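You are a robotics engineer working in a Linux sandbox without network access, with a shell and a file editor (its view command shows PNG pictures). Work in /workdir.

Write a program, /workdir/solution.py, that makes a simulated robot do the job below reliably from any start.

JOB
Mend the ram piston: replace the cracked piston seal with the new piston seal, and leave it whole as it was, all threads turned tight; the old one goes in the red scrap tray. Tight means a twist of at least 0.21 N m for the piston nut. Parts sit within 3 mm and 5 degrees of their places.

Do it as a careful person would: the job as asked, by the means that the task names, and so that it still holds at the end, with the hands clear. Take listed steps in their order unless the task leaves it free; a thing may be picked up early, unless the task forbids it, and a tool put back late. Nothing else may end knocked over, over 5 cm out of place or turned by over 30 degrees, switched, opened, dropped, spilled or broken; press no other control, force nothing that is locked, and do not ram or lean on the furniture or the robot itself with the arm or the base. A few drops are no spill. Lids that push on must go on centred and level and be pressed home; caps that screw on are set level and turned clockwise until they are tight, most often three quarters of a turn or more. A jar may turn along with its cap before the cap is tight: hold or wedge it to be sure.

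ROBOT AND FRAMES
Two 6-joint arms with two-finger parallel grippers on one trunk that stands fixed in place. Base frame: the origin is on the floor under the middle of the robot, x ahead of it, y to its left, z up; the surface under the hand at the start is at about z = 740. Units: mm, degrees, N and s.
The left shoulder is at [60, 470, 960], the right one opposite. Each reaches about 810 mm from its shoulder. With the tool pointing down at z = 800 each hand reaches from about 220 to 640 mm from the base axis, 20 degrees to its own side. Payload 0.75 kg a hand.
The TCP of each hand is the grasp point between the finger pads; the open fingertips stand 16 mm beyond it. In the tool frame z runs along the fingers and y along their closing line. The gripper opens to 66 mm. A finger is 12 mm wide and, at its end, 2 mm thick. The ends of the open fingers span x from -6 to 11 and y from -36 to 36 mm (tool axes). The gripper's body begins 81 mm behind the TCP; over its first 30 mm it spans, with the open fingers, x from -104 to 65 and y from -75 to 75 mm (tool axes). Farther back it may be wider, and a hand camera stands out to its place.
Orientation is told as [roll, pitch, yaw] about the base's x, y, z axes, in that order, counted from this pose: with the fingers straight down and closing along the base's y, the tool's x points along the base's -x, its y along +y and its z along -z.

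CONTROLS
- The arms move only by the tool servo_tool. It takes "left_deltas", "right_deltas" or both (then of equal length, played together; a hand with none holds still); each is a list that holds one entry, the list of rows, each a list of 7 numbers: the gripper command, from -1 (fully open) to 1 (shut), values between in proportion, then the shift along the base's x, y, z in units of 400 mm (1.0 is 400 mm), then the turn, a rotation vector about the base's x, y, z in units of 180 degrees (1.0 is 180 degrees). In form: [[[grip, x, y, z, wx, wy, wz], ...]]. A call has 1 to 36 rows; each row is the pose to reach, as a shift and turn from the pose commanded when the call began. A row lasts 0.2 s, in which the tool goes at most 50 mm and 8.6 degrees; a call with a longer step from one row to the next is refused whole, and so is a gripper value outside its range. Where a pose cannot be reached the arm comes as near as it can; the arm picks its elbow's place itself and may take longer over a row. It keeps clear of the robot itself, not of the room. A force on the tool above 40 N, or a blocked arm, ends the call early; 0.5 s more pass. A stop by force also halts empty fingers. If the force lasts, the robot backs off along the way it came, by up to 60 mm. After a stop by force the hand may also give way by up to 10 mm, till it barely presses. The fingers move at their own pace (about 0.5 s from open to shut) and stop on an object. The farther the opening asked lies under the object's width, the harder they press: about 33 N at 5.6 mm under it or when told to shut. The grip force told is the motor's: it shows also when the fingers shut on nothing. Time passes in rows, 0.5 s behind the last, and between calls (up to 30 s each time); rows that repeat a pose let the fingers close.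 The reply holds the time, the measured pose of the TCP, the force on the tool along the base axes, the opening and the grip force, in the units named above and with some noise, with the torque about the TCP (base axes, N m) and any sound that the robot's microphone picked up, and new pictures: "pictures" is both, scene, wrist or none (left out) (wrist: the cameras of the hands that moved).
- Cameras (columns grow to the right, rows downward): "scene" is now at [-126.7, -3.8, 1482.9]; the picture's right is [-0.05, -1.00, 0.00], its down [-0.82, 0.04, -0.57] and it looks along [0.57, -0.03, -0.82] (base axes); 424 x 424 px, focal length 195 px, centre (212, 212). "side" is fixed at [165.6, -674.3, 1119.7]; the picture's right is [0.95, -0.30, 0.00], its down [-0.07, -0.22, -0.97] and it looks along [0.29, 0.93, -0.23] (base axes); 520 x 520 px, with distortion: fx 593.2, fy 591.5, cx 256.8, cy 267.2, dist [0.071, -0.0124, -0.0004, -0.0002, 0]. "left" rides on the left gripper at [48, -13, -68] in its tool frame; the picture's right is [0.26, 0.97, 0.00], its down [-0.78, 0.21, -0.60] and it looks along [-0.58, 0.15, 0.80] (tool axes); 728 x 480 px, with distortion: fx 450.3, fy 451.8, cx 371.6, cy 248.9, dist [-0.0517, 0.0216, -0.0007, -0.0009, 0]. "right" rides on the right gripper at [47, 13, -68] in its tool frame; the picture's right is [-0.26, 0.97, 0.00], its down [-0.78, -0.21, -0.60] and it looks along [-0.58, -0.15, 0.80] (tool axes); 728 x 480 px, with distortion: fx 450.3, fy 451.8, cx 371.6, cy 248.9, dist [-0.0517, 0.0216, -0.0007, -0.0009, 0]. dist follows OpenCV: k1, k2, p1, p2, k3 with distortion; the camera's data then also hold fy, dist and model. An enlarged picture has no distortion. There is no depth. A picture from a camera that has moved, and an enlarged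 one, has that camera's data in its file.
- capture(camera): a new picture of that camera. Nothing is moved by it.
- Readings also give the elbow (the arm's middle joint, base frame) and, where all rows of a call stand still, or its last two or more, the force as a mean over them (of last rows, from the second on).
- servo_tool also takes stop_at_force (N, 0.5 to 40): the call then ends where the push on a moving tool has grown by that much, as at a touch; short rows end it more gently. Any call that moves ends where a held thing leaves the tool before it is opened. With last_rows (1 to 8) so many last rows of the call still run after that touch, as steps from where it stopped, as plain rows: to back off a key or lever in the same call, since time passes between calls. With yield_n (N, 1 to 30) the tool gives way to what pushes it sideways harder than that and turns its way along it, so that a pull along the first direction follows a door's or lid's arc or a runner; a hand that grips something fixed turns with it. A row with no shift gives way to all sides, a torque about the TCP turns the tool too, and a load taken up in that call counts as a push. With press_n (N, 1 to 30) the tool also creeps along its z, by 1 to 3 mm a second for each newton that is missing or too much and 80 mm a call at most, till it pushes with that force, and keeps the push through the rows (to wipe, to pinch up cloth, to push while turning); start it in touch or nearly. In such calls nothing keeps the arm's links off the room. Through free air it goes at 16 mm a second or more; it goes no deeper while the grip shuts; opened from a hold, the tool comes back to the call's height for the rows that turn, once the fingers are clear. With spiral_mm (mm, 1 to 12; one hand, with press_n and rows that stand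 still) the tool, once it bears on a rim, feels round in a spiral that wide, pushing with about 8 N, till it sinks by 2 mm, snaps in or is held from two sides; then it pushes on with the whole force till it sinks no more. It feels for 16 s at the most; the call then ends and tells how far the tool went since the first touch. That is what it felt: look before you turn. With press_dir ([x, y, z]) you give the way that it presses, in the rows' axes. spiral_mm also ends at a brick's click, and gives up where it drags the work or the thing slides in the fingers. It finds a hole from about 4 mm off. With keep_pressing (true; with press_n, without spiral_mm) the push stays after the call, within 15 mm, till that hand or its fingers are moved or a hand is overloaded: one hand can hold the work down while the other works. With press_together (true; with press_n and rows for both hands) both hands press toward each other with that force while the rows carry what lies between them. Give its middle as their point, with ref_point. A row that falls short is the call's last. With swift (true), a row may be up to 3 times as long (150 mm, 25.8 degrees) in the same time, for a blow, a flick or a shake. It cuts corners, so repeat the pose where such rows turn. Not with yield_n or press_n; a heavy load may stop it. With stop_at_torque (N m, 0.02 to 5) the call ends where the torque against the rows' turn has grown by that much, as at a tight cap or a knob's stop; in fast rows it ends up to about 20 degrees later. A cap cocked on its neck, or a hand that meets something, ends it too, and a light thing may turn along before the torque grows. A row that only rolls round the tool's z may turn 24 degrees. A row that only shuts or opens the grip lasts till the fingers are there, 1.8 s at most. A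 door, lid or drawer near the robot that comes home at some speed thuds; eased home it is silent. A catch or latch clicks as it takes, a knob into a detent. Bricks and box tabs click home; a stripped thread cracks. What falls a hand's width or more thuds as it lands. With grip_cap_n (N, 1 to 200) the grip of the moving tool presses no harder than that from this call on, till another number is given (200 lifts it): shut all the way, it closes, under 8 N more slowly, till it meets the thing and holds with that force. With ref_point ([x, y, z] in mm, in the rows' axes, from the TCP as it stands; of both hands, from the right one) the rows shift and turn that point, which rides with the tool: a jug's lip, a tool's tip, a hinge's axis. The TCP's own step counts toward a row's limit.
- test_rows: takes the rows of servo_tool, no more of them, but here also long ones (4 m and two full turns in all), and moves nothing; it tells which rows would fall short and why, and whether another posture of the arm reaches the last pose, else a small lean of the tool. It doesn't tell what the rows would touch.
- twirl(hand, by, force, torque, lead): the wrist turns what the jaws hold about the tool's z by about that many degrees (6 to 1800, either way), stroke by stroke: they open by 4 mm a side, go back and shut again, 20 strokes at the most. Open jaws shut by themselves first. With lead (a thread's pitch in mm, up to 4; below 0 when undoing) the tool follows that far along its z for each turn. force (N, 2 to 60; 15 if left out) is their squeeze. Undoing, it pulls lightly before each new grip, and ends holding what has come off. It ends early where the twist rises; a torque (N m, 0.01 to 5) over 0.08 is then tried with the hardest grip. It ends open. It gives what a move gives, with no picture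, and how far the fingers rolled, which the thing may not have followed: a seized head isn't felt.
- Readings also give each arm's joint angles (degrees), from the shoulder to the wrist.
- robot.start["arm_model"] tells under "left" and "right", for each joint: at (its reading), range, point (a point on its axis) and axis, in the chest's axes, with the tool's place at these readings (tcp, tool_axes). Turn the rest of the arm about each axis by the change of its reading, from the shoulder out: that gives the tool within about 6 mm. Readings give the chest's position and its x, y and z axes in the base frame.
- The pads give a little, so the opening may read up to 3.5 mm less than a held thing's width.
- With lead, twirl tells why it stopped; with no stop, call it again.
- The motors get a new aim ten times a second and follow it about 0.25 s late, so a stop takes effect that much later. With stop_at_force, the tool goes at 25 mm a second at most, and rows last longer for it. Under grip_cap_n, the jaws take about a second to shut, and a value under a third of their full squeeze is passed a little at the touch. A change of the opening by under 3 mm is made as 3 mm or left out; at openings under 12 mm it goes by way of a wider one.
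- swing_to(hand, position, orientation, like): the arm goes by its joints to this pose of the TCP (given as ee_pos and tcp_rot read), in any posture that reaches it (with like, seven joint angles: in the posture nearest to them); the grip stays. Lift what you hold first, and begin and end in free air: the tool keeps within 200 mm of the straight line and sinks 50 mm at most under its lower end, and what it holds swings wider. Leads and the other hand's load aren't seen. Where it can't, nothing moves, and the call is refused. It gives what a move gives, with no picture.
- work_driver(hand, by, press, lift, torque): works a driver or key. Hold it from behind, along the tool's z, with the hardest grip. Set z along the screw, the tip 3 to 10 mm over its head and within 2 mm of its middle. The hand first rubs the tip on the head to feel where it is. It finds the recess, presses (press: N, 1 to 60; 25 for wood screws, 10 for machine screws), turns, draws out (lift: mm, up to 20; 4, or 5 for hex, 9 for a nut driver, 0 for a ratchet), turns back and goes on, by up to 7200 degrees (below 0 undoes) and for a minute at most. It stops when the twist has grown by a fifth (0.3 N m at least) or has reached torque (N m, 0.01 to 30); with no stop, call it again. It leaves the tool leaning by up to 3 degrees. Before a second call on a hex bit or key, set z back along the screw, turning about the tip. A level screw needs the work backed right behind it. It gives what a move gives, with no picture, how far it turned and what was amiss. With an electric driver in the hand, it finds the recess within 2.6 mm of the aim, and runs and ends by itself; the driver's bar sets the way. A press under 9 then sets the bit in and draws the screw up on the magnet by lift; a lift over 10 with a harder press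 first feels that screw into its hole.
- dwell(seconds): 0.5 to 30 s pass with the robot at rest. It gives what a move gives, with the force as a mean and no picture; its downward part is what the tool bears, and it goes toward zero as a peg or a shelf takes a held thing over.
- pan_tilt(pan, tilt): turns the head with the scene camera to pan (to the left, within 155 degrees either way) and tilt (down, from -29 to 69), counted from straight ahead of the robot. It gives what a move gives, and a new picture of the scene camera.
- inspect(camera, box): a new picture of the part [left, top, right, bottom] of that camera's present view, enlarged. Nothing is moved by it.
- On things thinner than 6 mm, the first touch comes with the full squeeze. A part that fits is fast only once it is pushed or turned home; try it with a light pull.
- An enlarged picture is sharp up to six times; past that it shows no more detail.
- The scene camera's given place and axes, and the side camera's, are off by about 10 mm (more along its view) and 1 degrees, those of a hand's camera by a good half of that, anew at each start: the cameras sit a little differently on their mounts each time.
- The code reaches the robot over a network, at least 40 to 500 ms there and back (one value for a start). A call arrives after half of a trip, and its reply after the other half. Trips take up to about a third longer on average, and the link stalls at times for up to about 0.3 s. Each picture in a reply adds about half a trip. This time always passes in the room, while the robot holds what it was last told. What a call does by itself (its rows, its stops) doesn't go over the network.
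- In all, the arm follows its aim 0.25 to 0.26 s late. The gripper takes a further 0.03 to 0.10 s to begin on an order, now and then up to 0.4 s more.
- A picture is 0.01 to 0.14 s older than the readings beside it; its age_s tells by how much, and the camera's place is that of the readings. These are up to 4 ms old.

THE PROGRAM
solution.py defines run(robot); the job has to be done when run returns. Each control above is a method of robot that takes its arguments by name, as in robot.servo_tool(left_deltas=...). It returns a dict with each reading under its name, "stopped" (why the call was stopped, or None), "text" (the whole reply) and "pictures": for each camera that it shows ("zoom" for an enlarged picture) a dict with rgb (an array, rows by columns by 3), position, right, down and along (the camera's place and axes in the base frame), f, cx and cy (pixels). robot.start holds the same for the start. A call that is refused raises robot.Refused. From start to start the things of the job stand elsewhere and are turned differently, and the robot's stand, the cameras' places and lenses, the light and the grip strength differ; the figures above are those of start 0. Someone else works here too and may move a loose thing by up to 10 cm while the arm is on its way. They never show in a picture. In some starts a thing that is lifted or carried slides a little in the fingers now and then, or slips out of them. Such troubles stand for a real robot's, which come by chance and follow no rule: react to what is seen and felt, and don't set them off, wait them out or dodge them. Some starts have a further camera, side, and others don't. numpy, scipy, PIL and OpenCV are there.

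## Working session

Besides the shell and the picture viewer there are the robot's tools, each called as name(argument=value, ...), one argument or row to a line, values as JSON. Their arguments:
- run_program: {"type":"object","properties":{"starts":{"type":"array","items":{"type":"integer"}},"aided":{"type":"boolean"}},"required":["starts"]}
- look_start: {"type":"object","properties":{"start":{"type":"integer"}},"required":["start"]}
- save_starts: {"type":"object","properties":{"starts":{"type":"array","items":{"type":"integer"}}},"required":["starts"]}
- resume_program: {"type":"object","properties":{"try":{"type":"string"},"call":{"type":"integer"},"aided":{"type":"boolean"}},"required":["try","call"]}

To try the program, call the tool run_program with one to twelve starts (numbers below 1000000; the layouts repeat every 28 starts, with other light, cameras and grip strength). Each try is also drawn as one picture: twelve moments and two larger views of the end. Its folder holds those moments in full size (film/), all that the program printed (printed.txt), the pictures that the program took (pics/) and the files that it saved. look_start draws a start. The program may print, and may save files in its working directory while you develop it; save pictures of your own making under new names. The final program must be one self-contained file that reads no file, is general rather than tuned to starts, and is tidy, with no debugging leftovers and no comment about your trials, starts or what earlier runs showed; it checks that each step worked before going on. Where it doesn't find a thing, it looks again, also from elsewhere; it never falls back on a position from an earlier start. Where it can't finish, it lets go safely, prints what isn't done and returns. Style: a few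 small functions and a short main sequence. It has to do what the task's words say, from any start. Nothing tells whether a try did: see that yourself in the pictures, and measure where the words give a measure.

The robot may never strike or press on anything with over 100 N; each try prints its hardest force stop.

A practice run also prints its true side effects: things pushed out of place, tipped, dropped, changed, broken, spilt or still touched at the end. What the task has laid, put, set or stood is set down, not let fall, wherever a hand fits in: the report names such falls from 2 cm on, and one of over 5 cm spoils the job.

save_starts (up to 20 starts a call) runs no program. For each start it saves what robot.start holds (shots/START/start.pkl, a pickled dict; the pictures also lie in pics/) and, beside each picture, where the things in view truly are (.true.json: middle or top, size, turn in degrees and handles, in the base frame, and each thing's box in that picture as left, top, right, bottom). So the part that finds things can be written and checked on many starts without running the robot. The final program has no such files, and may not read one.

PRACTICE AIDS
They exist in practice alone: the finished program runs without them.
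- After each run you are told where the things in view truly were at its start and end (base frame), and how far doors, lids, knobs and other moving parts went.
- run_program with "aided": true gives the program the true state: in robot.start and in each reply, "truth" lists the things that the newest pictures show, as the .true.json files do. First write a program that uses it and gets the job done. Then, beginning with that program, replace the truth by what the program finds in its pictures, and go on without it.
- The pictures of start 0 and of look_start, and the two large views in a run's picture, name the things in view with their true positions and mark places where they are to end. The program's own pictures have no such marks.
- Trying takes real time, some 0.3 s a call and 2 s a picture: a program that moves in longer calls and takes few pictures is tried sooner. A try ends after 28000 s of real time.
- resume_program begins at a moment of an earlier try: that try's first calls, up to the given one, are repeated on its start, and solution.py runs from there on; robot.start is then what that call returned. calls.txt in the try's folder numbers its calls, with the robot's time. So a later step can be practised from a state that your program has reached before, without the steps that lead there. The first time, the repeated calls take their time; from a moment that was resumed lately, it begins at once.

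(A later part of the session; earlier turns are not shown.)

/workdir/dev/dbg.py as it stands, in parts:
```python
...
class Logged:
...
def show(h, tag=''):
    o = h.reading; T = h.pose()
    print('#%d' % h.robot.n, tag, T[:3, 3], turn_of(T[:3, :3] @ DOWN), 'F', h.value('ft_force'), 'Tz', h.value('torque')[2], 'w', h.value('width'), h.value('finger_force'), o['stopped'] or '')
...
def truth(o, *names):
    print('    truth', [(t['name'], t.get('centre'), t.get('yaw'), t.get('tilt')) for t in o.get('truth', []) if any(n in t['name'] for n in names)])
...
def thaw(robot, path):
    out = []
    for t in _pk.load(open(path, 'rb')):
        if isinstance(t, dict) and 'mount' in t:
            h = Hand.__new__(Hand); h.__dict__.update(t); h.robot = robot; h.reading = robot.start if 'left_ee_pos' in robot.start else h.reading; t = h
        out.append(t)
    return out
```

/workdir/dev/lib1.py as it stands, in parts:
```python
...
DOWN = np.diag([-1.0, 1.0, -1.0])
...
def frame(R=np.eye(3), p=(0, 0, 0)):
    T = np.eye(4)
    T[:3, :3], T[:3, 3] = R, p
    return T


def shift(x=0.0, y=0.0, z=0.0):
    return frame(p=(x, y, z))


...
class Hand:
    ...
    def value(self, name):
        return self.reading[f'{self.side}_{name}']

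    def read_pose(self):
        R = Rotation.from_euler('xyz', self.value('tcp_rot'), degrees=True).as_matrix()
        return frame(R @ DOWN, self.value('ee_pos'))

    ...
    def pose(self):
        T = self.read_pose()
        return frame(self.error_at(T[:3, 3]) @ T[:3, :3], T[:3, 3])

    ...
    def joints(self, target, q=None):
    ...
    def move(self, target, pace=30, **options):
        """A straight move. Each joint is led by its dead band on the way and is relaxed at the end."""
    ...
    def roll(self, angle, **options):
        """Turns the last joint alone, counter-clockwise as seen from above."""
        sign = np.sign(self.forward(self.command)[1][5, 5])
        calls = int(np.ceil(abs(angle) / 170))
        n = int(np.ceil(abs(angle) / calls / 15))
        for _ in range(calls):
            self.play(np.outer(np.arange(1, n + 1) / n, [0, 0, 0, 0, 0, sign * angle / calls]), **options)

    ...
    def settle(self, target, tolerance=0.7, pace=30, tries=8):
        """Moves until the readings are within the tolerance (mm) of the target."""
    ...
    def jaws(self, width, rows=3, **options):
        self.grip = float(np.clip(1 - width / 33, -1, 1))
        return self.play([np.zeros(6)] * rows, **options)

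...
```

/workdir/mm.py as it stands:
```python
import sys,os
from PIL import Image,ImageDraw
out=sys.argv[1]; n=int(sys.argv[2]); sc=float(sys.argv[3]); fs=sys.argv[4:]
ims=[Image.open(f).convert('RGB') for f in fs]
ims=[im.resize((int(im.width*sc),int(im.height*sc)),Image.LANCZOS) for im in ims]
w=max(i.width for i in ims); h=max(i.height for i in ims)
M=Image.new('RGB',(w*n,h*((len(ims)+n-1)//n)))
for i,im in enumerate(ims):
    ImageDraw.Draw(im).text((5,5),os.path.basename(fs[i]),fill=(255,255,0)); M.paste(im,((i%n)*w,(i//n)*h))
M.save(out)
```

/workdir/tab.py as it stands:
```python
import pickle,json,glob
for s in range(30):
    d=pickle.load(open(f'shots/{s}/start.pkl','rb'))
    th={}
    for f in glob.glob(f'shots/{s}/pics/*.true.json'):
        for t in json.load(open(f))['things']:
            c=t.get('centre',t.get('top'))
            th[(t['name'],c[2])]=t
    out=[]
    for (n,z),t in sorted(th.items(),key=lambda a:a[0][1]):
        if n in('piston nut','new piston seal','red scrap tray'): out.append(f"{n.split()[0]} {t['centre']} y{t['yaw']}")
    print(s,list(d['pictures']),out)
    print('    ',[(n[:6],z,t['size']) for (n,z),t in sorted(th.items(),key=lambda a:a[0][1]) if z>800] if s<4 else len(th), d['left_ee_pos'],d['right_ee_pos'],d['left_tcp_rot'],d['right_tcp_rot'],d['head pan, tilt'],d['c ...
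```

```bash
cd /workdir; cat runs/013_start0/printed.txt | grep -v '^    \[\]' | sed "s/cracked piston //; s/piston //; s/460.0, 180.0,//g; s/ Tz.*//" | paste - - | cut -c1-230 | head -70; ls runs/013_start0/pics | grep zoom.png | tr '\n' ' '
```

```text
#1 start [463.9 185.5 873. ] [-0.07 -0.03 -0.71] F [1.6, -1.5, 2.5]	#2 pull [463.6 185.6 874.2] [ 0.13  0.07 -0.71] F [2.2, -2.3, -4.8]
    truth [('body', [ 855.0], -89.0, 0), ('seal', [ 861.0], -89.0, 0)]	#3 pull [463.5 185.8 877.4] [ 0.34  0.37 -0.71] F [3.5, -2.9, -8.5]
    truth [('body', [ 858.0], -88.0, 0), ('seal', [459.0, 180.0, 864.0], -88.0, 0)]	#4 pull [463.1 185.9 883.4] [ 0.34  0.37 -0.81] F [8.7, -5.5, -7.2]
    truth [('body', [ 864.0], -89.0, 0), ('seal', [459.0, 180.0, 870.0], -88.0, 1)]	#5 pull [462.9 186.1 895.8] [ 0.04 -0.13 -0.81] F [1.1, -1.1, -6.0]
    truth [('body', [ 876.0], -89.0, 0), ('seal', [459.0, 180.0, 883.0], -88.0, 0)]	#6 pull [462.9 186.1 895.9] [ 0.04 -0.13 -0.81] F [1.2, -0.8, -5.9]
    truth [('body', [ 876.0], -89.0, 0), ('seal', [459.0, 180.0, 883.0], -88.0, 0)]	#7 pull [462.6 186.1 897.2] [ 0.14 -0.03 -0.81] F [-0.2, 0.3, -9.5]
    truth [('body', [ 877.0], -89.0, 0), ('seal', [459.0, 180.0, 884.0], -88.0, 0)]	#8 pull [462.7 186.  901.8] [ 0.34  0.37 -0.81] F [3.2, -1.3, -9.7]
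    truth [('body', [ 877.0], -88.0, 0), ('seal', [459.0, 180.0, 889.0], -88.0, 0)]	#9 lowered [463.4 185.7 880.4] [ 0.05  0.17 -1.01] F [-2.0, 1.4, -3.4]
    truth [('body', [ 856.0], -89.0, 0), ('seal', [459.0, 180.0, 867.0], -89.0, 0)]	#10 open [463.8 185.4 880.5] [ 0.05 -0.03 -1.01] F [1.9, -1.0, -0.1]
    truth [('body', [ 854.0], -89.0, 0), ('seal', [459.0, 180.0, 865.0], -89.0, 0)]	#13 seal [462.9 185.5 878.9] [-0.06  0.07 -0.91] F [1.4, -0.2, -0.4]
#14 pull [462.6 185.7 879. ] [ 0.04  0.17 -0.91] F [0.6, 0.8, 0.7]	    truth [('body', [ 854.0], -89.0, 0), ('seal', [459.0, 180.0, 865.0], -89.0, 0)]
#15 pull [462.7 185.5 879.8] [ 0.13  0.17 -0.81] F [0.3, -0.2, -3.5]	    truth [('body', [ 855.0], -89.0, 0), ('seal', [459.0, 180.0, 866.0], -89.0, 0)]
#16 pull [462.7 185.5 884.2] [ 0.34  0.47 -0.91] F [6.0, -2.8, -5.2]	    truth [('body', [ 859.0], -89.0, 0), ('seal', [459.0, 180.0, 870.0], -89.0, 1)]
#17 pull [462.9 185.4 891.4] [ 0.23  0.27 -0.61] F [3.3, -1.0, -5.1]	    truth [('body', [ 866.0], -89.0, 0), ('seal', [459.0, 180.0, 878.0], -89.0, 0)]
#18 pull [462.9 185.6 898.1] [ 0.02 -0.13 -0.61] F [3.5, -1.6, -4.8]	    truth [('body', [ 873.0], -89.0, 0), ('seal', [459.0, 180.0, 884.0], -89.0, 0)]
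#19 pull [462.5 185.6 899.5] [ 0.04  0.07 -1.01] F [1.0, 0.6, -5.6]	    truth [('body', [ 874.0], -89.0, 0), ('seal', [459.0, 180.0, 886.0], -89.0, 0)]
#20 pull [462.6 185.7 901.8] [ 0.05  0.17 -1.01] F [-1.0, 0.9, -7.3]	    truth [('body', [ 877.0], -89.0, 0), ('seal', [459.0, 180.0, 888.0], -89.0, 0)]
#21 pull [462.1 185.9 902.9] [ 0.12  0.17 -0.61] F [3.4, -3.0, -11.1]	    truth [('body', [ 877.0], -89.0, 0), ('seal', [459.0, 180.0, 889.0], -89.0, 0)]
#22 pull [462.4 185.9 908.5] [ 0.43  0.57 -0.61] F [3.6, -3.4, -13.8]	    truth [('body', [ 877.0], -89.0, 0), ('seal', [459.0, 180.0, 895.0], -89.0, 1)]
#23 lowered [463.7 185.7 897.3] [ 0.13 -0.13 -0.61] F [-3.3, 3.2, 1.2]	    truth [('body', [ 866.0], -89.0, 0), ('seal', [ 884.0], -89.0, 0)]
#24 open [462.4 185.7 895.8] [ 0.02  0.17 -0.51] F [-3.5, 2.3, -0.1]	    truth [('body', [ 854.0], -88.0, 0), ('seal', [ 872.0], -87.0, 0)]
#30 seal [463.7 185.8 885.4] [ 0.15 -0.03 -1.01] F [1.9, -1.3, 0.7]	#31 pull [463.9 185.7 885.4] [ 0.05 -0.13 -1.01] F [-0.9, 0.7, 2.5]
    truth [('body', [ 854.0], -88.0, 0), ('seal', [ 872.0], -87.0, 0)]	#32 pull [463.9 185.7 885.3] [-0.07 -0.43 -0.71] F [-0.1, 1.1, 5.1]
    truth [('body', [ 854.0], -87.0, 0), ('seal', [ 871.0], -87.0, 0)]	#33 pull [463.8 185.7 885.3] [-0.07 -0.33 -0.61] F [0.3, 0.2, 1.0]
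    truth [('body', [ 854.0], -87.0, 0), ('seal', [ 871.0], -87.0, 0)]	#34 pull [462.9 185.8 887.8] [ 0.13  0.07 -0.71] F [-2.2, 2.4, -4.7]
    truth [('body', [ 856.0], -87.0, 0), ('seal', [459.0, 180.0, 874.0], -87.0, 0)]	#35 pull [462.9 185.7 893.3] [ 0.24  0.57 -0.81] F [-0.3, 1.7, -4.2]
    truth [('body', [ 861.0], -88.0, 0), ('seal', [459.0, 180.0, 879.0], -87.0, 0)]	#36 pull [462.7 185.8 894. ] [ 0.34  0.57 -0.91] F [0.7, -0.2, -4.8]
    truth [('body', [ 862.0], -88.0, 0), ('seal', [459.0, 180.0, 880.0], -87.0, 0)]	#37 pull [462.8 185.9 902.5] [ 0.13  0.17 -0.61] F [4.9, -2.9, -5.0]
    truth [('body', [ 871.0], -87.0, 0), ('seal', [459.0, 180.0, 889.0], -87.0, 0)]	#38 pull [462.7 185.9 906.9] [ 0.03 -0.03 -0.71] F [3.3, -1.0, -6.8]
    truth [('body', [ 875.0], -87.0, 1), ('seal', [459.0, 180.0, 893.0], -87.0, 0)]	#39 pull [462.7 185.9 909.4] [ 0.23  0.17 -0.71] F [0.4, 1.0, -11.7]
    truth [('body', [ 877.0], -87.0, 0), ('seal', [459.0, 180.0, 895.0], -87.0, 0)]	#40 pull [462.4 185.9 912.2] [ 0.44  0.37 -0.81] F [2.4, -0.5, -14.3]
    truth [('body', [ 877.0], -87.0, 0), ('seal', [459.0, 180.0, 898.0], -87.0, 0)]	#41 pull [462.5 185.9 914.4] [ 0.35  0.57 -1.01] F [1.1, 0.6, -19.3]
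    truth [('body', [ 877.0], -87.0, 0), ('seal', [459.0, 180.0, 900.0], -87.0, 1)]	#42 pull [462.5 186.  915.7] [ 0.45  0.57 -1.01] F [6.3, -3.6, -21.3]
    truth [('body', [ 877.0], -87.0, 0), ('seal', [459.0, 180.0, 901.0], -87.0, 3)]	#43 lowered [463.4 185.4 908.2] [-0.06 -0.13 -1.01] F [0.5, 1.2, -2.0]
    truth [('body', [ 870.0], -87.0, 0), ('seal', [ 894.0], -87.0, 2)]	#44 open [465.4 182.9 908.2] [-0.56 -0.92 -1.11] F [1.3, -0.1, -2.2]
    truth [('body', [ 854.0], -88.0, 0), ('seal', [459.0, 180.0, 878.0], -88.0, 2)]	#53 seal [463.2 185.6 890.6] [-0.07  0.07 -0.71] F [3.7, -1.3, 2.6]
366_zoom.png 381_zoom.png 402_zoom.png 
```

```bash
cd /workdir && cat > dev/e9.py <<'EOF'

def zoom(robot, box=(225, 215, 315, 305)):
    robot.inspect(camera='side', box=list(box))

def run(robot):
    robot = Logged(robot); L, W = thaw(robot, '/workdir/runs/012_start0/seal.pkl')
    L.reading = robot.dwell(seconds=0.5); show(L, 'start')
    L.jaws(66); L.settle(W @ frame(DOWN, (0, 0, 131.5)), 0.6, pace=10); L.jaws(0); show(L, 'seal'); z0 = L.pose()[2, 3] - W[2, 3]
    for k in range(22):
        z = L.pose()[2, 3] - W[2, 3]
        if L.value('ft_force')[2] > -16: L.move(W @ frame(DOWN, (0, 0, z + 4)), 3, pictures='wrist'); show(L, 'pull'); truth(L.reading, 'cracked', 'body')
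        if z > z0 + 37:
            for a in (40, -80, 40):
                L.roll(a, pictures='wrist'); show(L, 'twist'); truth(L.reading, 'cracked', 'body', 'nut')
            zoom(robot)
        if z > z0 + 70 or L.reading['stopped']: break
EOF
cat dev/lib1.py dev/dbg.py dev/e9.py > solution.py
```

```text
(no output)
```

resume_program(
  try="012_start0",
  call=304,
  aided=true,
)

```text
start 0: the program ran to its end; ended at 562 s after 21 calls; force stops 0; side effects: rp worn is still touched; picture: runs/014_start0/film.png
truly, at the start (base frame, mm): piston body middle [460.0, 180.0, 854.0], turned -90.0 degrees; guide ring middle [460.0, 180.0, 842.0], turned -90.0 degrees; back-up ring middle [460.0, 180.0, 850.0], turned -90.0 degrees; new piston seal middle [544.0, 334.0, 746.0], turned -79.0 degrees; back-up ring middle [460.0, 180.0, 869.0], turned -90.0 degrees; guide ring middle [460.0, 180.0, 878.0], turned -90.0 degrees; piston end plate middle [460.0, 180.0, 888.0], turned -90.0 degrees; thrust washer middle [460.0, 180.0, 898.0], turned -90.0 degrees; piston nut middle [460.0, 180.0, 909.0], turned -90.0 degrees; cracked piston seal middle [460.0, 180.0, 860.0], turned -90.0 degrees; scrap top [460.0, -105.0, 744.0], turned -90.0 degrees; red scrap tray middle [460.0, -105.0, 757.0], turned -90.0 degrees
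truly, at the end (base frame, mm): piston body middle [460.0, 180.0, 877.0], turned -88.0 degrees; guide ring middle [460.0, 180.0, 865.0], turned -88.0 degrees; back-up ring middle [460.0, 180.0, 874.0], turned -88.0 degrees; new piston seal middle [544.0, 334.0, 746.0], turned -79.0 degrees; back-up ring middle [295.0, 162.0, 743.0], turned -88.0 degrees; guide ring middle [296.0, 244.0, 745.0], turned -88.0 degrees; piston end plate middle [299.0, 323.0, 746.0], turned -96.0 degrees; thrust washer middle [378.0, 326.0, 744.0], turned -92.0 degrees; piston nut middle [460.0, 180.0, 913.0], turned 100.0 degrees; cracked piston seal middle [459.0, 180.0, 887.0], turned -88.0 degrees; scrap top [460.0, -105.0, 744.0], turned -90.0 degrees; leaflet middle [723.0, 238.0, 873.0], turned -89.0 degrees; red scrap tray middle [460.0, -105.0, 757.0], turned -90.0 degrees
.8 185.7 873.5] [ 0.03  0.07 -0.81] F [3.8, -3.9, -0.4] Tz 0.06 w 49.5 33.1 
    truth [('piston body', [460.0, 180.0, 854.0], -88.0, 0), ('cracked piston seal', [460.0, 180.0, 860.0], -88.0, 0)]
#11 pull [459.6 185.7 874.5] [ 0.11  0.07 -0.61] F [5.9, -4.9, -4.3] Tz -0.03 w 49.5 32.9 
    truth [('piston body', [460.0, 180.0, 855.0], -88.0, 0), ('cracked piston seal', [460.0, 180.0, 861.0], -88.0, 0)]
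#12 pull [459.6 186.  877.4] [ 0.23  0.17 -0.91] F [5.7, -4.1, -6.6] Tz 0.06 w 49.5 33.2 
    truth [('piston body', [460.0, 180.0, 858.0], -89.0, 0), ('cracked piston seal', [460.0, 180.0, 864.0], -89.0, 0)]
#13 pull [459.7 185.3 884.1] [-0.07 -0.13 -1.01] F [6.1, -3.8, -4.2] Tz 0.02 w 49.5 32.6 
    truth [('piston body', [460.0, 180.0, 865.0], -89.0, 0), ('cracked piston seal', [460.0, 180.0, 871.0], -89.0, 0)]
#14 pull [459.4 185.9 886.4] [ 0.12  0.07 -0.61] F [3.9, -1.5, -5.9] Tz 0.0 w 49.5 33.2 
    truth [('piston body', [460.0, 180.0, 867.0], -88.0, 0), ('cracked piston seal', [460.0, 180.0, 873.0], -88.0, 0)]
#15 pull [459.6 185.8 890.1] [ 0.22  0.27 -0.71] F [4.2, -3.2, -4.7] Tz 0.0 w 49.5 33.1 
    truth [('piston body', [460.0, 180.0, 870.0], -88.0, 0), ('cracked piston seal', [460.0, 180.0, 877.0], -88.0, 0)]
#16 pull [459.6 185.9 894.7] [ 0.03 -0.03 -0.81] F [6.6, -4.2, -3.2] Tz -0.04 w 49.5 33.2 
    truth [('piston body', [460.0, 180.0, 875.0], -88.0, 0), ('cracked piston seal', [460.0, 180.0, 881.0], -88.0, 0)]
#17 pull [459.5 185.6 897.1] [ 0.12  0.17 -0.71] F [5.6, -4.0, -10.0] Tz -0.05 w 49.5 33.2 
    truth [('piston body', [460.0, 180.0, 877.0], -88.0, 0), ('cracked piston seal', [459.0, 180.0, 884.0], -88.0, 0)]
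#18 pull [458.9 186.  898.1] [ 0.33  0.27 -0.91] F [6.3, -4.1, -10.4] Tz -0.02 w 49.5 33.4 
    truth [('piston body', [460.0, 180.0, 877.0], -88.0, 0), ('cracked piston seal', [459.0, 181.0, 885.0], -88.0, 0)]
#19 pull [458.8 186.  898.3] [ 0.33  0.37 -0.91] F [2.0, -1.5, -15.0] Tz 0.02 w 49.5 33.6 
    truth [('piston body', [460.0, 180.0, 877.0], -88.0, 0), ('cracked piston seal', [459.0, 181.0, 885.0], -88.0, 0)]
#20 pull [458.8 186.1 899. ] [ 0.33  0.37 -0.91] F [4.5, -1.3, -15.6] Tz 0.0 w 49.5 32.8 
    truth [('piston body', [460.0, 180.0, 877.0], -88.0, 0), ('cracked piston seal', [459.0, 180.0, 885.0], -88.0, 0)]
#21 pull [458.9 186.  900.1] [ 0.33  0.37 -0.91] F [-0.2, 0.5, -17.0] Tz 0.0 w 49.5 33.2 
    truth [('piston body', [460.0, 180.0, 877.0], -88.0, 0), ('cracked piston seal', [459.0, 180.0, 887.0], -88.0, 0)]
```

```bash
cd /workdir; cat runs/014_start0/printed.txt | tail -n +3 | sed "s/cracked piston //; s/piston //g; s/460.0, 180.0,//g; s/ w .*//" | paste - - | cut -c1-230 | head -40; ls runs/014_start0/pics | grep zoom.png | tr '\n' ' '
```

```text
#10 pull [459.8 185.7 873.5] [ 0.03  0.07 -0.81] F [3.8, -3.9, -0.4] Tz 0.06	    truth [('body', [ 854.0], -88.0, 0), ('seal', [ 860.0], -88.0, 0)]
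#11 pull [459.6 185.7 874.5] [ 0.11  0.07 -0.61] F [5.9, -4.9, -4.3] Tz -0.03	    truth [('body', [ 855.0], -88.0, 0), ('seal', [ 861.0], -88.0, 0)]
#12 pull [459.6 186.  877.4] [ 0.23  0.17 -0.91] F [5.7, -4.1, -6.6] Tz 0.06	    truth [('body', [ 858.0], -89.0, 0), ('seal', [ 864.0], -89.0, 0)]
#13 pull [459.7 185.3 884.1] [-0.07 -0.13 -1.01] F [6.1, -3.8, -4.2] Tz 0.02	    truth [('body', [ 865.0], -89.0, 0), ('seal', [ 871.0], -89.0, 0)]
#14 pull [459.4 185.9 886.4] [ 0.12  0.07 -0.61] F [3.9, -1.5, -5.9] Tz 0.0	    truth [('body', [ 867.0], -88.0, 0), ('seal', [ 873.0], -88.0, 0)]
#15 pull [459.6 185.8 890.1] [ 0.22  0.27 -0.71] F [4.2, -3.2, -4.7] Tz 0.0	    truth [('body', [ 870.0], -88.0, 0), ('seal', [ 877.0], -88.0, 0)]
#16 pull [459.6 185.9 894.7] [ 0.03 -0.03 -0.81] F [6.6, -4.2, -3.2] Tz -0.04	    truth [('body', [ 875.0], -88.0, 0), ('seal', [ 881.0], -88.0, 0)]
#17 pull [459.5 185.6 897.1] [ 0.12  0.17 -0.71] F [5.6, -4.0, -10.0] Tz -0.05	    truth [('body', [ 877.0], -88.0, 0), ('seal', [459.0, 180.0, 884.0], -88.0, 0)]
#18 pull [458.9 186.  898.1] [ 0.33  0.27 -0.91] F [6.3, -4.1, -10.4] Tz -0.02	    truth [('body', [ 877.0], -88.0, 0), ('seal', [459.0, 181.0, 885.0], -88.0, 0)]
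#19 pull [458.8 186.  898.3] [ 0.33  0.37 -0.91] F [2.0, -1.5, -15.0] Tz 0.02	    truth [('body', [ 877.0], -88.0, 0), ('seal', [459.0, 181.0, 885.0], -88.0, 0)]
#20 pull [458.8 186.1 899. ] [ 0.33  0.37 -0.91] F [4.5, -1.3, -15.6] Tz 0.0	    truth [('body', [ 877.0], -88.0, 0), ('seal', [459.0, 180.0, 885.0], -88.0, 0)]
#21 pull [458.9 186.  900.1] [ 0.33  0.37 -0.91] F [-0.2, 0.5, -17.0] Tz 0.0	    truth [('body', [ 877.0], -88.0, 0), ('seal', [459.0, 180.0, 887.0], -88.0, 0)]
```

```bash
cd /workdir && cat > dev/e9.py <<'EOF'

def zoom(robot, box=(225, 215, 315, 305)):
    robot.inspect(camera='side', box=list(box))

def run(robot):
    robot = Logged(robot); L, W = thaw(robot, '/workdir/runs/012_start0/seal.pkl')
    L.reading = robot.dwell(seconds=0.5); show(L, 'start')
    L.jaws(66); L.settle(W @ frame(DOWN, (0.5, 0, 131.5)), 0.8, pace=10); L.jaws(0); show(L, 'seal'); z0 = L.pose()[2, 3] - W[2, 3]
    L.move(shift(z=45) @ L.pose(), 3, pictures='wrist'); show(L, 'pull'); truth(L.reading, 'cracked', 'body')
    for k in range(7):
        L.move(shift(z=4) @ L.pose(), 3, pictures='wrist'); show(L, 'pull'); truth(L.reading, 'cracked', 'body')
        for a in (40, -80, 40):
            L.roll(a, pictures='wrist'); show(L, 'twist'); truth(L.reading, 'cracked', 'body', 'nut')
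        zoom(robot)
        if L.pose()[2, 3] - W[2, 3] > z0 + 70 or L.reading['stopped']: break
EOF
cat dev/lib1.py dev/dbg.py dev/e9.py > solution.py
```

```text
(no output)
```

resume_program(
  try="012_start0",
  call=304,
  aided=true,
)

```text
start 0: the program ran to its end; ended at 589 s after 43 calls; force stops 0; side effects: rp nut is still touched; picture: runs/015_start0/film.png
truly, at the start (base frame, mm): piston body middle [460.0, 180.0, 854.0], turned -90.0 degrees; guide ring middle [460.0, 180.0, 842.0], turned -90.0 degrees; back-up ring middle [460.0, 180.0, 850.0], turned -90.0 degrees; new piston seal middle [544.0, 334.0, 746.0], turned -79.0 degrees; back-up ring middle [460.0, 180.0, 869.0], turned -90.0 degrees; guide ring middle [460.0, 180.0, 878.0], turned -90.0 degrees; piston end plate middle [460.0, 180.0, 888.0], turned -90.0 degrees; thrust washer middle [460.0, 180.0, 898.0], turned -90.0 degrees; piston nut middle [460.0, 180.0, 909.0], turned -90.0 degrees; cracked piston seal middle [460.0, 180.0, 860.0], turned -90.0 degrees; scrap top [460.0, -105.0, 744.0], turned -90.0 degrees; red scrap tray middle [460.0, -105.0, 757.0], turned -90.0 degrees
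truly, at the end (base frame, mm): piston body middle [460.0, 180.0, 854.0], turned -89.0 degrees; guide ring middle [459.0, 181.0, 842.0], turned -89.0 degrees; back-up ring middle [459.0, 181.0, 851.0], turned -90.0 degrees; new piston seal middle [544.0, 334.0, 746.0], turned -79.0 degrees; back-up ring middle [295.0, 162.0, 743.0], turned -88.0 degrees; guide ring middle [296.0, 244.0, 745.0], turned -88.0 degrees; piston end plate middle [299.0, 323.0, 746.0], turned -96.0 degrees; thrust washer middle [378.0, 326.0, 744.0], turned -92.0 degrees; piston nut middle [460.0, 180.0, 913.0], turned 89.0 degrees; cracked piston seal middle [460.0, 180.0, 860.0], turned -89.0 degrees; scrap top [460.0, -105.0, 744.0], turned -90.0 degrees; leaflet middle [723.0, 238.0, 873.0], turned -89.0 degrees; red scrap tray middle [460.0, -105.0, 757.0], turned -90.0 degrees
 187.5 903.5] [  1.04   1.54 -40.02] F [5.6, -3.8, -14.9] Tz 0.15 w 25.5 33.3 
    truth [('piston body', [460.0, 180.0, 854.0], -89.0, 0), ('piston nut', [460.0, 180.0, 913.0], 50.0, 0), ('cracked piston seal', [460.0, 180.0, 860.0], -89.0, 0)]
#32 twist [457.8 186.2 903.8] [ 0.99  1.36 -1.82] F [10.6, -7.2, -14.6] Tz -0.12 w 25.5 33.6 
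    truth [('piston body', [460.0, 180.0, 854.0], -89.0, 0), ('piston nut', [460.0, 180.0, 913.0], 88.0, 0), ('cracked piston seal', [460.0, 180.0, 860.0], -89.0, 0)]
#34 pull [457.7 186.2 903.9] [ 1.05  1.36 -1.12] F [12.3, -9.1, -18.5] Tz -0.12 w 25.5 32.8 
    truth [('piston body', [460.0, 180.0, 854.0], -89.0, 0), ('cracked piston seal', [460.0, 180.0, 860.0], -89.0, 0)]
#35 twist [458.1 184.  904.3] [ 0.99  1.05 38.03] F [9.8, -7.9, -20.5] Tz -0.19 w 25.5 32.7 
    truth [('piston body', [460.0, 180.0, 854.0], -89.0, 0), ('piston nut', [460.0, 180.0, 913.0], 128.0, 0), ('cracked piston seal', [460.0, 180.0, 860.0], -89.0, 0)]
#36 twist [458.4 187.7 904. ] [  0.93   1.8  -40.21] F [9.0, -6.1, -15.3] Tz 0.1 w 25.5 33.6 
    truth [('piston body', [460.0, 180.0, 854.0], -89.0, 0), ('piston nut', [460.0, 180.0, 913.0], 50.0, 0), ('cracked piston seal', [460.0, 180.0, 860.0], -89.0, 0)]
#37 twist [457.5 186.1 904.5] [ 1.09  1.56 -1.72] F [12.2, -10.8, -13.6] Tz -0.15 w 25.5 33.1 
    truth [('piston body', [460.0, 180.0, 854.0], -89.0, 0), ('piston nut', [460.0, 180.0, 913.0], 88.0, 0), ('cracked piston seal', [460.0, 180.0, 860.0], -89.0, 0)]
#39 pull [457.3 186.  904.6] [ 1.15  1.56 -1.22] F [10.0, -7.1, -19.1] Tz -0.1 w 25.8 33.3 
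    truth [('piston body', [460.0, 180.0, 854.0], -89.0, 0), ('cracked piston seal', [460.0, 180.0, 860.0], -89.0, 0)]
#40 twist [457.3 183.7 905.6] [ 1.03  1.27 37.82] F [13.2, -10.7, -19.1] Tz -0.16 w 25.8 32.9 
    truth [('piston body', [460.0, 180.0, 854.0], -89.0, 0), ('piston nut', [460.0, 180.0, 913.0], 128.0, 0), ('cracked piston seal', [460.0, 180.0, 860.0], -89.0, 0)]
#41 twist [457.5 188.7 906. ] [  1.16   2.15 -40.2 ] F [12.2, -8.8, -19.8] Tz 0.11 w 25.8 33.2 
    truth [('piston body', [460.0, 180.0, 854.0], -89.0, 0), ('piston nut', [460.0, 180.0, 913.0], 50.0, 0), ('cracked piston seal', [460.0, 180.0, 860.0], -89.0, 0)]
#42 twist [456.6 186.1 906.3] [ 1.18  1.86 -1.63] F [7.5, -6.5, -23.0] Tz -0.12 w 25.8 33.2 
    truth [('piston body', [460.0, 180.0, 854.0], -89.0, 0), ('piston nut', [460.0, 180.0, 913.0], 89.0, 0), ('cracked piston seal', [460.0, 180.0, 860.0], -89.0, 0)]
```

```bash
cd /workdir; cat runs/015_start0/printed.txt | tail -n +3 | sed "s/cracked piston //; s/piston //g; s/460.0, 180.0,//g; s/ w .*//" | paste - - | cut -c1-230 | head -20; ls runs/015_start0/pics | grep zoom.png | tr '\n' ' '
```

```text
#8 pull [458.8 185.7 903.4] [ 0.24  0.47 -1.01] F [3.2, -2.1, 3.0] Tz 0.02	    truth [('body', [ 854.0], -89.0, 0), ('seal', [ 860.0], -89.0, 0)]
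#9 pull [458.6 185.7 903.5] [ 0.34  0.47 -1.01] F [3.4, -2.5, 0.0] Tz 0.03	    truth [('body', [ 854.0], -89.0, 0), ('seal', [ 860.0], -89.0, 0)]
#10 twist [459.1 184.1 903.7] [ 0.04  0.39 38.05] F [3.5, -3.9, 0.4] Tz -0.12	    truth [('body', [ 854.0], -89.0, 0), ('nut', [ 913.0], 127.0, 0), ('seal', [ 860.0], -89.0, 0)]
#11 twist [458.9 187.3 903.3] [  0.31   0.72 -40.15] F [1.1, 0.4, -0.5] Tz 0.12	    truth [('body', [ 854.0], -89.0, 0), ('nut', [ 913.0], 49.0, 0), ('seal', [ 860.0], -89.0, 0)]
#12 twist [458.5 186.  903.5] [ 0.36  0.57 -1.51] F [-0.7, 0.8, -0.2] Tz -0.09	    truth [('body', [ 854.0], -89.0, 0), ('nut', [ 913.0], 88.0, 0), ('seal', [ 860.0], -89.0, 0)]
#14 pull [458.4 186.  903.5] [ 0.34  0.57 -1.01] F [6.8, -4.3, -2.2] Tz 0.0	    truth [('body', [ 854.0], -89.0, 0), ('seal', [ 860.0], -89.0, 0)]
#15 twist [458.7 184.1 903.5] [ 0.17  0.65 37.94] F [4.2, -3.0, -6.4] Tz -0.12	    truth [('body', [ 854.0], -89.0, 0), ('nut', [ 913.0], 128.0, 0), ('seal', [ 860.0], -89.0, 0)]
#16 twist [459.1 187.6 903.3] [  0.59   0.94 -39.84] F [4.0, -2.6, -3.0] Tz 0.1	    truth [('body', [ 854.0], -89.0, 0), ('nut', [ 913.0], 50.0, 0), ('seal', [ 860.0], -89.0, 0)]
#17 twist [458.2 185.8 903.4] [ 0.48  0.77 -1.71] F [2.7, -0.4, -3.9] Tz -0.1	    truth [('body', [ 854.0], -89.0, 0), ('nut', [ 913.0], 88.0, 0), ('seal', [ 860.0], -89.0, 0)]
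#19 pull [458.1 185.8 903.4] [ 0.45  0.87 -1.31] F [5.3, -4.0, -9.7] Tz -0.07	    truth [('body', [ 854.0], -89.0, 0), ('seal', [ 860.0], -89.0, 0)]
#20 twist [458.8 184.2 903.4] [ 0.38  0.63 38.24] F [10.2, -6.9, -7.3] Tz -0.12	    truth [('body', [ 854.0], -89.0, 0), ('nut', [ 913.0], 128.0, 0), ('seal', [ 860.0], -89.0, 0)]
#21 twist [458.9 187.6 903.1] [  0.64   1.04 -40.04] F [5.0, -2.7, -7.5] Tz 0.1	    truth [('body', [ 854.0], -89.0, 0), ('nut', [ 913.0], 50.0, 0), ('seal', [ 860.0], -89.0, 0)]
#22 twist [458.2 186.  903.5] [ 0.47  0.97 -1.51] F [2.4, -0.5, -10.1] Tz -0.12	    truth [('body', [ 854.0], -89.0, 0), ('nut', [ 913.0], 89.0, 0), ('seal', [ 860.0], -89.0, 0)]
#24 pull [458.1 186.  903.4] [ 0.54  0.97 -1.11] F [5.0, -4.1, -13.4] Tz -0.02	    truth [('body', [ 854.0], -89.0, 0), ('seal', [ 860.0], -89.0, 0)]
#25 twist [458.7 184.2 903.8] [ 0.48  0.98 38.03] F [10.6, -7.7, -12.0] Tz -0.16	    truth [('body', [ 854.0], -89.0, 0), ('nut', [ 913.0], 128.0, 0), ('seal', [ 860.0], -89.0, 0)]
#26 twist [458.9 187.5 903.3] [  0.73   1.32 -39.93] F [6.4, -3.0, -11.8] Tz 0.12	    truth [('body', [ 854.0], -89.0, 0), ('nut', [ 913.0], 50.0, 0), ('seal', [ 860.0], -89.0, 0)]
#27 twist [458.1 185.8 903.6] [ 0.67  1.26 -1.51] F [4.6, -3.0, -12.8] Tz -0.13	    truth [('body', [ 854.0], -89.0, 0), ('nut', [ 913.0], 89.0, 0), ('seal', [ 860.0], -89.0, 0)]
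#29 pull [458.  185.8 903.7] [ 0.75  1.27 -1.12] F [1.6, -0.9, -18.2] Tz -0.05	    truth [('body', [ 854.0], -89.0, 0), ('seal', [ 860.0], -89.0, 0)]
#30 twist [458.5 184.2 903.7] [ 0.8   0.98 38.03] F [11.0, -8.4, -12.5] Tz -0.17	    truth [('body', [ 854.0], -89.0, 0), ('nut', [ 913.0], 128.0, 0), ('seal', [ 860.0], -89.0, 0)]
#31 twist [458.6 187.5 903.5] [  1.04   1.54 -40.02] F [5.6, -3.8, -14.9] Tz 0.15	    truth [('body', [ 854.0], -89.0, 0), ('nut', [ 913.0], 50.0, 0), ('seal', [ 860.0], -89.0, 0)]
369_zoom.png 375_zoom.png 380_zoom.png 385_zoom.png 390_zoom.png 395_zoom.png 401_zoom.png 
```

```bash
cd /workdir && cat > dev/e9.py <<'EOF'

def zoom(robot, box=(225, 215, 315, 305)):
    robot.inspect(camera='side', box=list(box))

def run(robot):
    robot = Logged(robot); L, W = thaw(robot, '/workdir/runs/012_start0/seal.pkl')
    L.reading = robot.dwell(seconds=0.5); show(L, 'start')
    for attempt in range(3):
        L.jaws(66); L.settle(W @ frame(DOWN, (0.5, 0, 131.5)), 0.8, pace=10); L.jaws(0); show(L, 'seal'); z0 = L.pose()[2, 3] - W[2, 3]
        L.move(shift(z=45) @ L.pose(), 3, pictures='wrist'); show(L, 'pull'); truth(L.reading, 'cracked', 'body')
        if not L.reading['stopped']: break
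        L.command = L.joints(L.read_pose()) + [0, -1, 0, 0, -0.7, 0]
    for k in range(6):
        L.move(shift(z=4) @ L.pose(), 3, pictures='wrist'); show(L, 'pull'); truth(L.reading, 'cracked', 'body')
        for a in (40, -80, 40):
            L.roll(a, pictures='wrist'); show(L, 'twist'); truth(L.reading, 'cracked', 'body', 'nut')
        zoom(robot)
        if L.pose()[2, 3] - W[2, 3] > z0 + 70 or L.value('width') < 40: break
EOF
cat dev/lib1.py dev/dbg.py dev/e9.py > solution.py
```

```text
(no output)
```

resume_program(
  try="012_start0",
  call=304,
  aided=true,
)

```text
start 0: the program ran to its end; ended at 583 s after 38 calls; force stops 0; side effects: rp worn is still touched; picture: runs/016_start0/film.png
truly, at the start (base frame, mm): piston body middle [460.0, 180.0, 854.0], turned -90.0 degrees; guide ring middle [460.0, 180.0, 842.0], turned -90.0 degrees; back-up ring middle [460.0, 180.0, 850.0], turned -90.0 degrees; new piston seal middle [544.0, 334.0, 746.0], turned -79.0 degrees; back-up ring middle [460.0, 180.0, 869.0], turned -90.0 degrees; guide ring middle [460.0, 180.0, 878.0], turned -90.0 degrees; piston end plate middle [460.0, 180.0, 888.0], turned -90.0 degrees; thrust washer middle [460.0, 180.0, 898.0], turned -90.0 degrees; piston nut middle [460.0, 180.0, 909.0], turned -90.0 degrees; cracked piston seal middle [460.0, 180.0, 860.0], turned -90.0 degrees; scrap top [460.0, -105.0, 744.0], turned -90.0 degrees; red scrap tray middle [460.0, -105.0, 757.0], turned -90.0 degrees
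truly, at the end (base frame, mm): piston body middle [460.0, 180.0, 854.0], turned -61.0 degrees; guide ring middle [460.0, 179.0, 842.0], turned -62.0 degrees; back-up ring middle [460.0, 179.0, 851.0], turned -62.0 degrees; new piston seal middle [544.0, 334.0, 746.0], turned -79.0 degrees; back-up ring middle [295.0, 162.0, 743.0], turned -88.0 degrees; guide ring middle [296.0, 244.0, 745.0], turned -88.0 degrees; piston end plate middle [299.0, 323.0, 746.0], turned -96.0 degrees; thrust washer middle [378.0, 326.0, 744.0], turned -92.0 degrees; piston nut middle [460.0, 180.0, 913.0], turned 86.0 degrees; cracked piston seal middle [460.0, 180.0, 922.0], turned -86.0 degrees; scrap top [460.0, -105.0, 744.0], turned -90.0 degrees; leaflet middle [723.0, 238.0, 873.0], turned -89.0 degrees; red scrap tray middle [460.0, -105.0, 757.0], turned -90.0 degrees
[459.1 187.6 914.7] [  0.66   1.68 -40.11] F [8.6, -7.0, -15.4] Tz 0.06 w 49.2 32.2 
    truth [('piston body', [460.0, 180.0, 877.0], -126.0, 0), ('piston nut', [460.0, 180.0, 913.0], 60.0, 0), ('cracked piston seal', [460.0, 181.0, 901.0], -126.0, 1)]
#27 twist [458.3 186.1 915. ] [ 0.87  1.46 -1.42] F [6.2, -4.5, -16.8] Tz -0.09 w 49.5 32.6 
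    truth [('piston body', [460.0, 180.0, 877.0], -88.0, 0), ('piston nut', [460.0, 180.0, 913.0], 99.0, 0), ('cracked piston seal', [459.0, 180.0, 901.0], -88.0, 2)]
#29 pull [458.1 186.  915.5] [ 1.04  1.46 -0.92] F [8.2, -4.7, -22.4] Tz 0.02 w 49.5 32.8 
    truth [('piston body', [460.0, 180.0, 877.0], -87.0, 0), ('cracked piston seal', [459.0, 180.0, 901.0], -87.0, 2)]
#30 twist [458.5 184.1 915.5] [ 1.2   1.03 38.33] F [4.2, -3.3, -25.9] Tz -0.1 w 49.5 33.2 
    truth [('piston body', [460.0, 180.0, 877.0], -48.0, 0), ('piston nut', [460.0, 180.0, 913.0], 139.0, 0), ('cracked piston seal', [459.0, 180.0, 901.0], -48.0, 2)]
#31 twist [458.9 187.4 915.8] [  0.69   1.78 -40.11] F [8.5, -5.1, -19.5] Tz 0.12 w 49.2 32.5 
    truth [('piston body', [460.0, 180.0, 877.0], -127.0, 0), ('piston nut', [460.0, 180.0, 913.0], 61.0, 0), ('cracked piston seal', [459.0, 180.0, 902.0], -126.0, 3)]
#32 twist [458.3 185.9 916.1] [ 0.88  1.56 -1.62] F [8.8, -6.5, -18.8] Tz -0.12 w 49.5 32.9 
    truth [('piston body', [460.0, 180.0, 877.0], -88.0, 0), ('piston nut', [460.0, 180.0, 913.0], 99.0, 0), ('cracked piston seal', [459.0, 180.0, 902.0], -88.0, 3)]
#34 pull [457.9 185.7 920.3] [ 1.14  1.76 -1.03] F [5.2, -3.8, -19.9] Tz 0.01 w 49.0 31.3 
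    truth [('piston body', [460.0, 180.0, 877.0], -86.0, 0), ('cracked piston seal', [460.0, 180.0, 905.0], -86.0, 6)]
#35 twist [458.6 184.1 922.3] [ 1.45  1.23 38.43] F [9.8, -6.7, -14.8] Tz -0.09 w 49.0 31.7 
    truth [('piston body', [460.0, 180.0, 877.0], -48.0, 0), ('piston nut', [460.0, 180.0, 913.0], 134.0, 0), ('cracked piston seal', [459.0, 180.0, 908.0], -46.0, 5)]
#36 twist [459.2 187.2 933.9] [  0.28   0.95 -40.04] F [5.7, -2.5, -4.3] Tz 0.09 w 49.0 32.7 
    truth [('piston body', [460.0, 180.0, 854.0], -61.0, 0), ('piston nut', [460.0, 180.0, 913.0], 61.0, 0), ('cracked piston seal', [460.0, 180.0, 919.0], -125.0, 5)]
#37 twist [458.9 185.9 937. ] [ 0.35  0.47 -1.31] F [6.8, -4.4, -0.5] Tz -0.09 w 49.0 31.7 
    truth [('piston body', [460.0, 180.0, 854.0], -61.0, 0), ('piston nut', [460.0, 180.0, 913.0], 85.0, 0), ('cracked piston seal', [460.0, 180.0, 922.0], -86.0, 5)]
```

```bash
cd /workdir; cat runs/016_start0/printed.txt | sed "s/cracked piston //; s/piston //g; s/460.0, 180.0,//g" | cut -c1-150 | head -24; ls runs/016_start0/pics | grep zoom.png | tr '\n' ' '
```

```text
#1 start [463.9 185.5 873. ] [-0.07 -0.03 -0.71] F [1.6, -1.5, 2.5] Tz 0.02 w 49.5 32.5 
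#7 seal [459.8 185.3 873. ] [ 0.13  0.07 -0.91] F [0.7, -1.0, -0.4] Tz 0.0 w 49.5 33.2 
#8 pull [458.7 185.9 901.7] [ 0.64  1.17 -1.01] F [1.3, -1.3, -18.0] Tz -0.01 w 49.5 32.6 
    truth [('body', [ 877.0], -88.0, 0), ('seal', [459.0, 180.0, 888.0], -88.0, 1)]
#9 pull [458.4 186.  903.9] [ 0.74  1.27 -1.02] F [5.6, -3.7, -17.6] Tz -0.05 w 49.5 33.3 
    truth [('body', [ 877.0], -88.0, 0), ('seal', [459.0, 180.0, 890.0], -88.0, 1)]
#10 twist [458.8 185.  905.4] [ 1.15  0.89 38.34] F [5.5, -4.3, -16.6] Tz -0.15 w 49.5 32.7 
    truth [('body', [ 877.0], -49.0, 0), ('nut', [ 913.0], 133.0, 0), ('seal', [459.0, 180.0, 892.0], -49.0, 1)]
#11 twist [459.8 187.5 906.3] [  0.32   1.6  -40.32] F [5.1, -3.0, -15.3] Tz 0.1 w 49.5 33.2 
    truth [('body', [ 877.0], -127.0, 0), ('nut', [ 913.0], 73.0, 0), ('seal', [460.0, 181.0, 893.0], -127.0, 1)]
#12 twist [458.7 186.  906.7] [ 0.77  1.36 -1.42] F [4.3, -3.0, -12.9] Tz -0.05 w 49.5 32.4 
    truth [('body', [ 877.0], -88.0, 0), ('nut', [ 913.0], 99.0, 0), ('seal', [459.0, 180.0, 893.0], -88.0, 1)]
#14 pull [458.7 186.  906.9] [ 0.84  1.37 -1.02] F [7.0, -6.1, -16.9] Tz 0.02 w 49.5 32.8 
    truth [('body', [ 877.0], -88.0, 0), ('seal', [459.0, 180.0, 893.0], -88.0, 1)]
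#15 twist [458.9 185.1 908.4] [ 1.11  0.99 38.33] F [5.7, -4.6, -16.9] Tz -0.16 w 49.5 33.1 
    truth [('body', [ 877.0], -49.0, 0), ('nut', [ 913.0], 133.0, 0), ('seal', [459.0, 180.0, 895.0], -49.0, 1)]
#16 twist [459.5 187.5 910. ] [  0.43   1.66 -40.01] F [9.2, -5.8, -11.9] Tz 0.1 w 49.5 32.9 
    truth [('body', [ 877.0], -127.0, 0), ('nut', [ 913.0], 72.0, 0), ('seal', [460.0, 181.0, 896.0], -127.0, 1)]
#17 twist [458.4 186.1 910.5] [ 0.86  1.46 -1.32] F [8.6, -5.3, -9.7] Tz -0.09 w 49.5 33.0 
    truth [('body', [ 877.0], -88.0, 0), ('nut', [ 913.0], 101.0, 0), ('seal', [459.0, 180.0, 897.0], -88.0, 1)]
#19 pull [458.3 186.2 910.8] [ 0.94  1.37 -0.92] F [10.6, -6.9, -16.1] Tz 0.01 w 49.5 32.5 
    truth [('body', [ 877.0], -88.0, 0), ('seal', [459.0, 180.0, 897.0], -88.0, 1)]
#20 twist [458.6 184.9 912.2] [ 1.21  1.02 38.33] F [6.4, -5.0, -18.9] Tz -0.18 w 49.5 32.5 
    truth [('body', [ 877.0], -49.0, 0), ('nut', [ 913.0], 134.0, 0), ('seal', [459.0, 180.0, 898.0], -48.0, 1)]
369_zoom.png 375_zoom.png 380_zoom.png 385_zoom.png 390_zoom.png 395_zoom.png 
```

```bash
cd /workdir && python3 tab.py 2>/dev/null | head -32 | cut -c1-200; python3 mm.py /tmp/a.png 2 1.5 runs/016_start0/film/11*.png shots/26/pics/000_scene.png shots/26/pics/000_side.png shots/4/pics/000_scene.png; ls runs/016_start0/film
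```

```text
0 ['scene', 'right', 'left', 'side'] ['new [544.0, 334.0, 746.0] y-79.0', 'red [460.0, -105.0, 757.0] y-90.0', 'piston [460.0, 180.0, 909.0] y-90.0']
     [('guide ', 842.0, [50.0, 50.0, 10.0]), ('back-u', 850.0, [49.0, 49.0, 7.0]), ('piston', 854.0, [48.0, 48.0, 58.0]), ('cracke', 860.0, [51.0, 51.0, 12.0]), ('back-u', 869.0, [49.0, 49.0, 7.0]), (
1 ['scene', 'right', 'left', 'side'] ['new [420.0, 549.0, 746.0] y-23.0', 'piston [460.0, 280.0, 909.0] y-90.0']
     [('guide ', 842.0, [50.0, 50.0, 10.0]), ('back-u', 850.0, [49.0, 49.0, 7.0]), ('piston', 854.0, [48.0, 48.0, 58.0]), ('cracke', 860.0, [51.0, 51.0, 12.0]), ('back-u', 869.0, [49.0, 49.0, 7.0]), (
2 ['scene', 'right', 'left', 'side'] ['new [371.0, 366.0, 746.0] y138.0', 'red [460.0, -105.0, 757.0] y-90.0', 'piston [460.0, 180.0, 909.0] y-90.0']
     [('guide ', 842.0, [50.0, 50.0, 10.0]), ('back-u', 850.0, [49.0, 49.0, 7.0]), ('piston', 854.0, [48.0, 48.0, 58.0]), ('cracke', 860.0, [51.0, 51.0, 12.0]), ('back-u', 869.0, [49.0, 49.0, 7.0]), (
3 ['scene', 'right', 'left', 'side'] ['new [355.0, 244.0, 746.0] y83.0', 'red [460.0, -105.0, 757.0] y-90.0', 'piston [460.0, 180.0, 909.0] y-90.0']
     [('guide ', 842.0, [50.0, 50.0, 10.0]), ('back-u', 850.0, [49.0, 49.0, 7.0]), ('piston', 854.0, [48.0, 48.0, 58.0]), ('cracke', 860.0, [51.0, 51.0, 12.0]), ('back-u', 869.0, [49.0, 49.0, 7.0]), (
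4 ['scene', 'right', 'left', 'side'] ['new [577.0, 110.0, 746.0] y-44.0', 'red [460.0, -105.0, 757.0] y-90.0', 'piston [460.0, 180.0, 909.0] y-90.0']
     12 [345.6, 300.9, 1124.8] [281.5, -60.3, 1065.7] [0.5, 0.9, -0.1] [-1.0, 0.6, 0.4] [-8.7, 59.2] [0.0, 0.0, 960.0]
5 ['scene', 'right', 'left', 'side'] ['new [533.0, 424.0, 746.0] y-80.0', 'piston [460.0, 280.0, 909.0] y-90.0']
     11 [381.6, 464.8, 1121.7] [394.6, -469.7, 1034.0] [0.1, 1.2, 0.1] [0.1, 1.1, -0.2] [3.7, 53.0] [-0.1, -0.2, 960.0]
6 ['scene', 'right', 'left', 'side'] ['new [521.0, 319.0, 746.0] y-73.0', 'red [460.0, -105.0, 757.0] y-90.0', 'piston [460.0, 180.0, 909.0] y-90.0']
     12 [356.7, 289.1, 1105.7] [287.0, -16.2, 1064.2] [0.6, 0.9, -0.1] [-1.2, 0.7, 0.5] [16.5, 38.8] [-0.2, -0.0, 959.9]
7 ['scene', 'right', 'left', 'side'] ['new [327.0, 173.0, 746.0] y61.0', 'piston [460.0, 230.0, 909.0] y-90.0']
     11 [369.6, 410.3, 1102.4] [394.9, -470.8, 1034.2] [0.3, 1.0, -0.1] [-0.1, 1.1, 0.2] [-0.3, 42.0] [-0.1, -0.2, 959.8]
8 ['scene', 'right', 'left', 'side'] ['new [462.0, 336.0, 746.0] y-12.0', 'red [460.0, -155.0, 757.0] y-90.0', 'piston [460.0, 130.0, 909.0] y-90.0']
     13 [386.7, 269.1, 1066.6] [279.9, -71.2, 1104.5] [0.6, 1.1, -0.1] [-1.0, 0.7, 0.4] [-6.1, 49.3] [-0.1, 0.1, 960.0]
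9 ['scene', 'right', 'left', 'side'] ['new [334.0, 351.0, 746.0] y20.0', 'red [460.0, -55.0, 757.0] y-90.0', 'piston [460.0, 230.0, 909.0] y-90.0']
     13 [427.3, 349.9, 1067.0] [287.6, -20.4, 1064.7] [0.4, 1.1, 0.0] [-1.2, 0.6, 0.3] [16.5, 47.9] [0.2, 0.1, 960.1]
10 ['scene', 'right', 'left', 'side'] ['new [495.0, 376.0, 746.0] y-133.0', 'red [460.0, -105.0, 757.0] y-90.0', 'piston [460.0, 180.0, 909.0] y-90.0']
     12 [382.5, 374.4, 1067.4] [281.6, -60.6, 1064.8] [0.4, 1.1, -0.1] [-1.1, 0.6, 0.3] [5.7, 42.4] [-0.1, 0.1, 960.1]
11 ['scene', 'right', 'left', 'side'] ['new [541.0, 287.0, 746.0] y-113.0', 'red [460.0, -105.0, 757.0] y-90.0', 'piston [460.0, 180.0, 909.0] y-90.0']
     12 [333.9, 252.5, 1111.7] [286.0, -32.0, 1064.6] [0.7, 0.9, -0.1] [-1.2, 0.7, 0.4] [8.9, 49.9] [0.0, 0.3, 960.2]
12 ['scene', 'right', 'left', 'side'] ['new [413.0, 311.0, 746.0] y-79.0', 'red [460.0, -105.0, 757.0] y-90.0', 'piston [460.0, 180.0, 909.0] y-90.0']
     12 [276.7, 221.7, 1150.3] [287.5, -12.0, 1064.9] [0.8, 0.7, -0.1] [-1.2, 0.6, 0.5] [-3.4, 47.0] [0.0, 0.1, 960.0]
13 ['scene', 'right', 'left', 'side'] ['new [487.0, 287.0, 746.0] y113.0', 'red [460.0, -155.0, 757.0] y-90.0', 'piston [460.0, 130.0, 909.0] y-90.0']
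     12 [307.9, 174.8, 1066.8] [280.0, -69.2, 1095.6] [0.9, 0.8, -0.2] [-1.1, 0.6, 0.3] [-6.5, 38.5] [0.0, -0.1, 960.1]
14 ['scene', 'right', 'left', 'side'] ['new [331.0, 178.0, 746.0] y26.0', 'red [460.0, -105.0, 757.0] y-90.0', 'piston [460.0, 180.0, 909.0] y-90.0']
     12 [340.0, 243.8, 1099.1] [282.2, -56.6, 1064.9] [0.7, 1.0, -0.2] [-1.1, 0.6, 0.3] [16.0, 46.2] [-0.1, -0.2, 960.0]
15 ['scene', 'right', 'left', 'side'] ['new [548.0, 442.0, 746.0] y-135.0', 'red [460.0, -105.0, 757.0] y-90.0', 'piston [460.0, 180.0, 909.0] y-90.0']
     12 [275.2, 224.5, 1154.4] [287.0, -19.2, 1064.3] [0.8, 0.7, 0.0] [-1.2, 0.7, 0.5] [13.5, 53.0] [-0.1, -0.1, 960.0]
00_525s.png
01_525s.png
02_553s.png
03_553s.png
04_553s.png
05_553s.png
06_582s.png
07_582s.png
08_582s.png
09_582s.png
10_583s.png
11_583s.png
```

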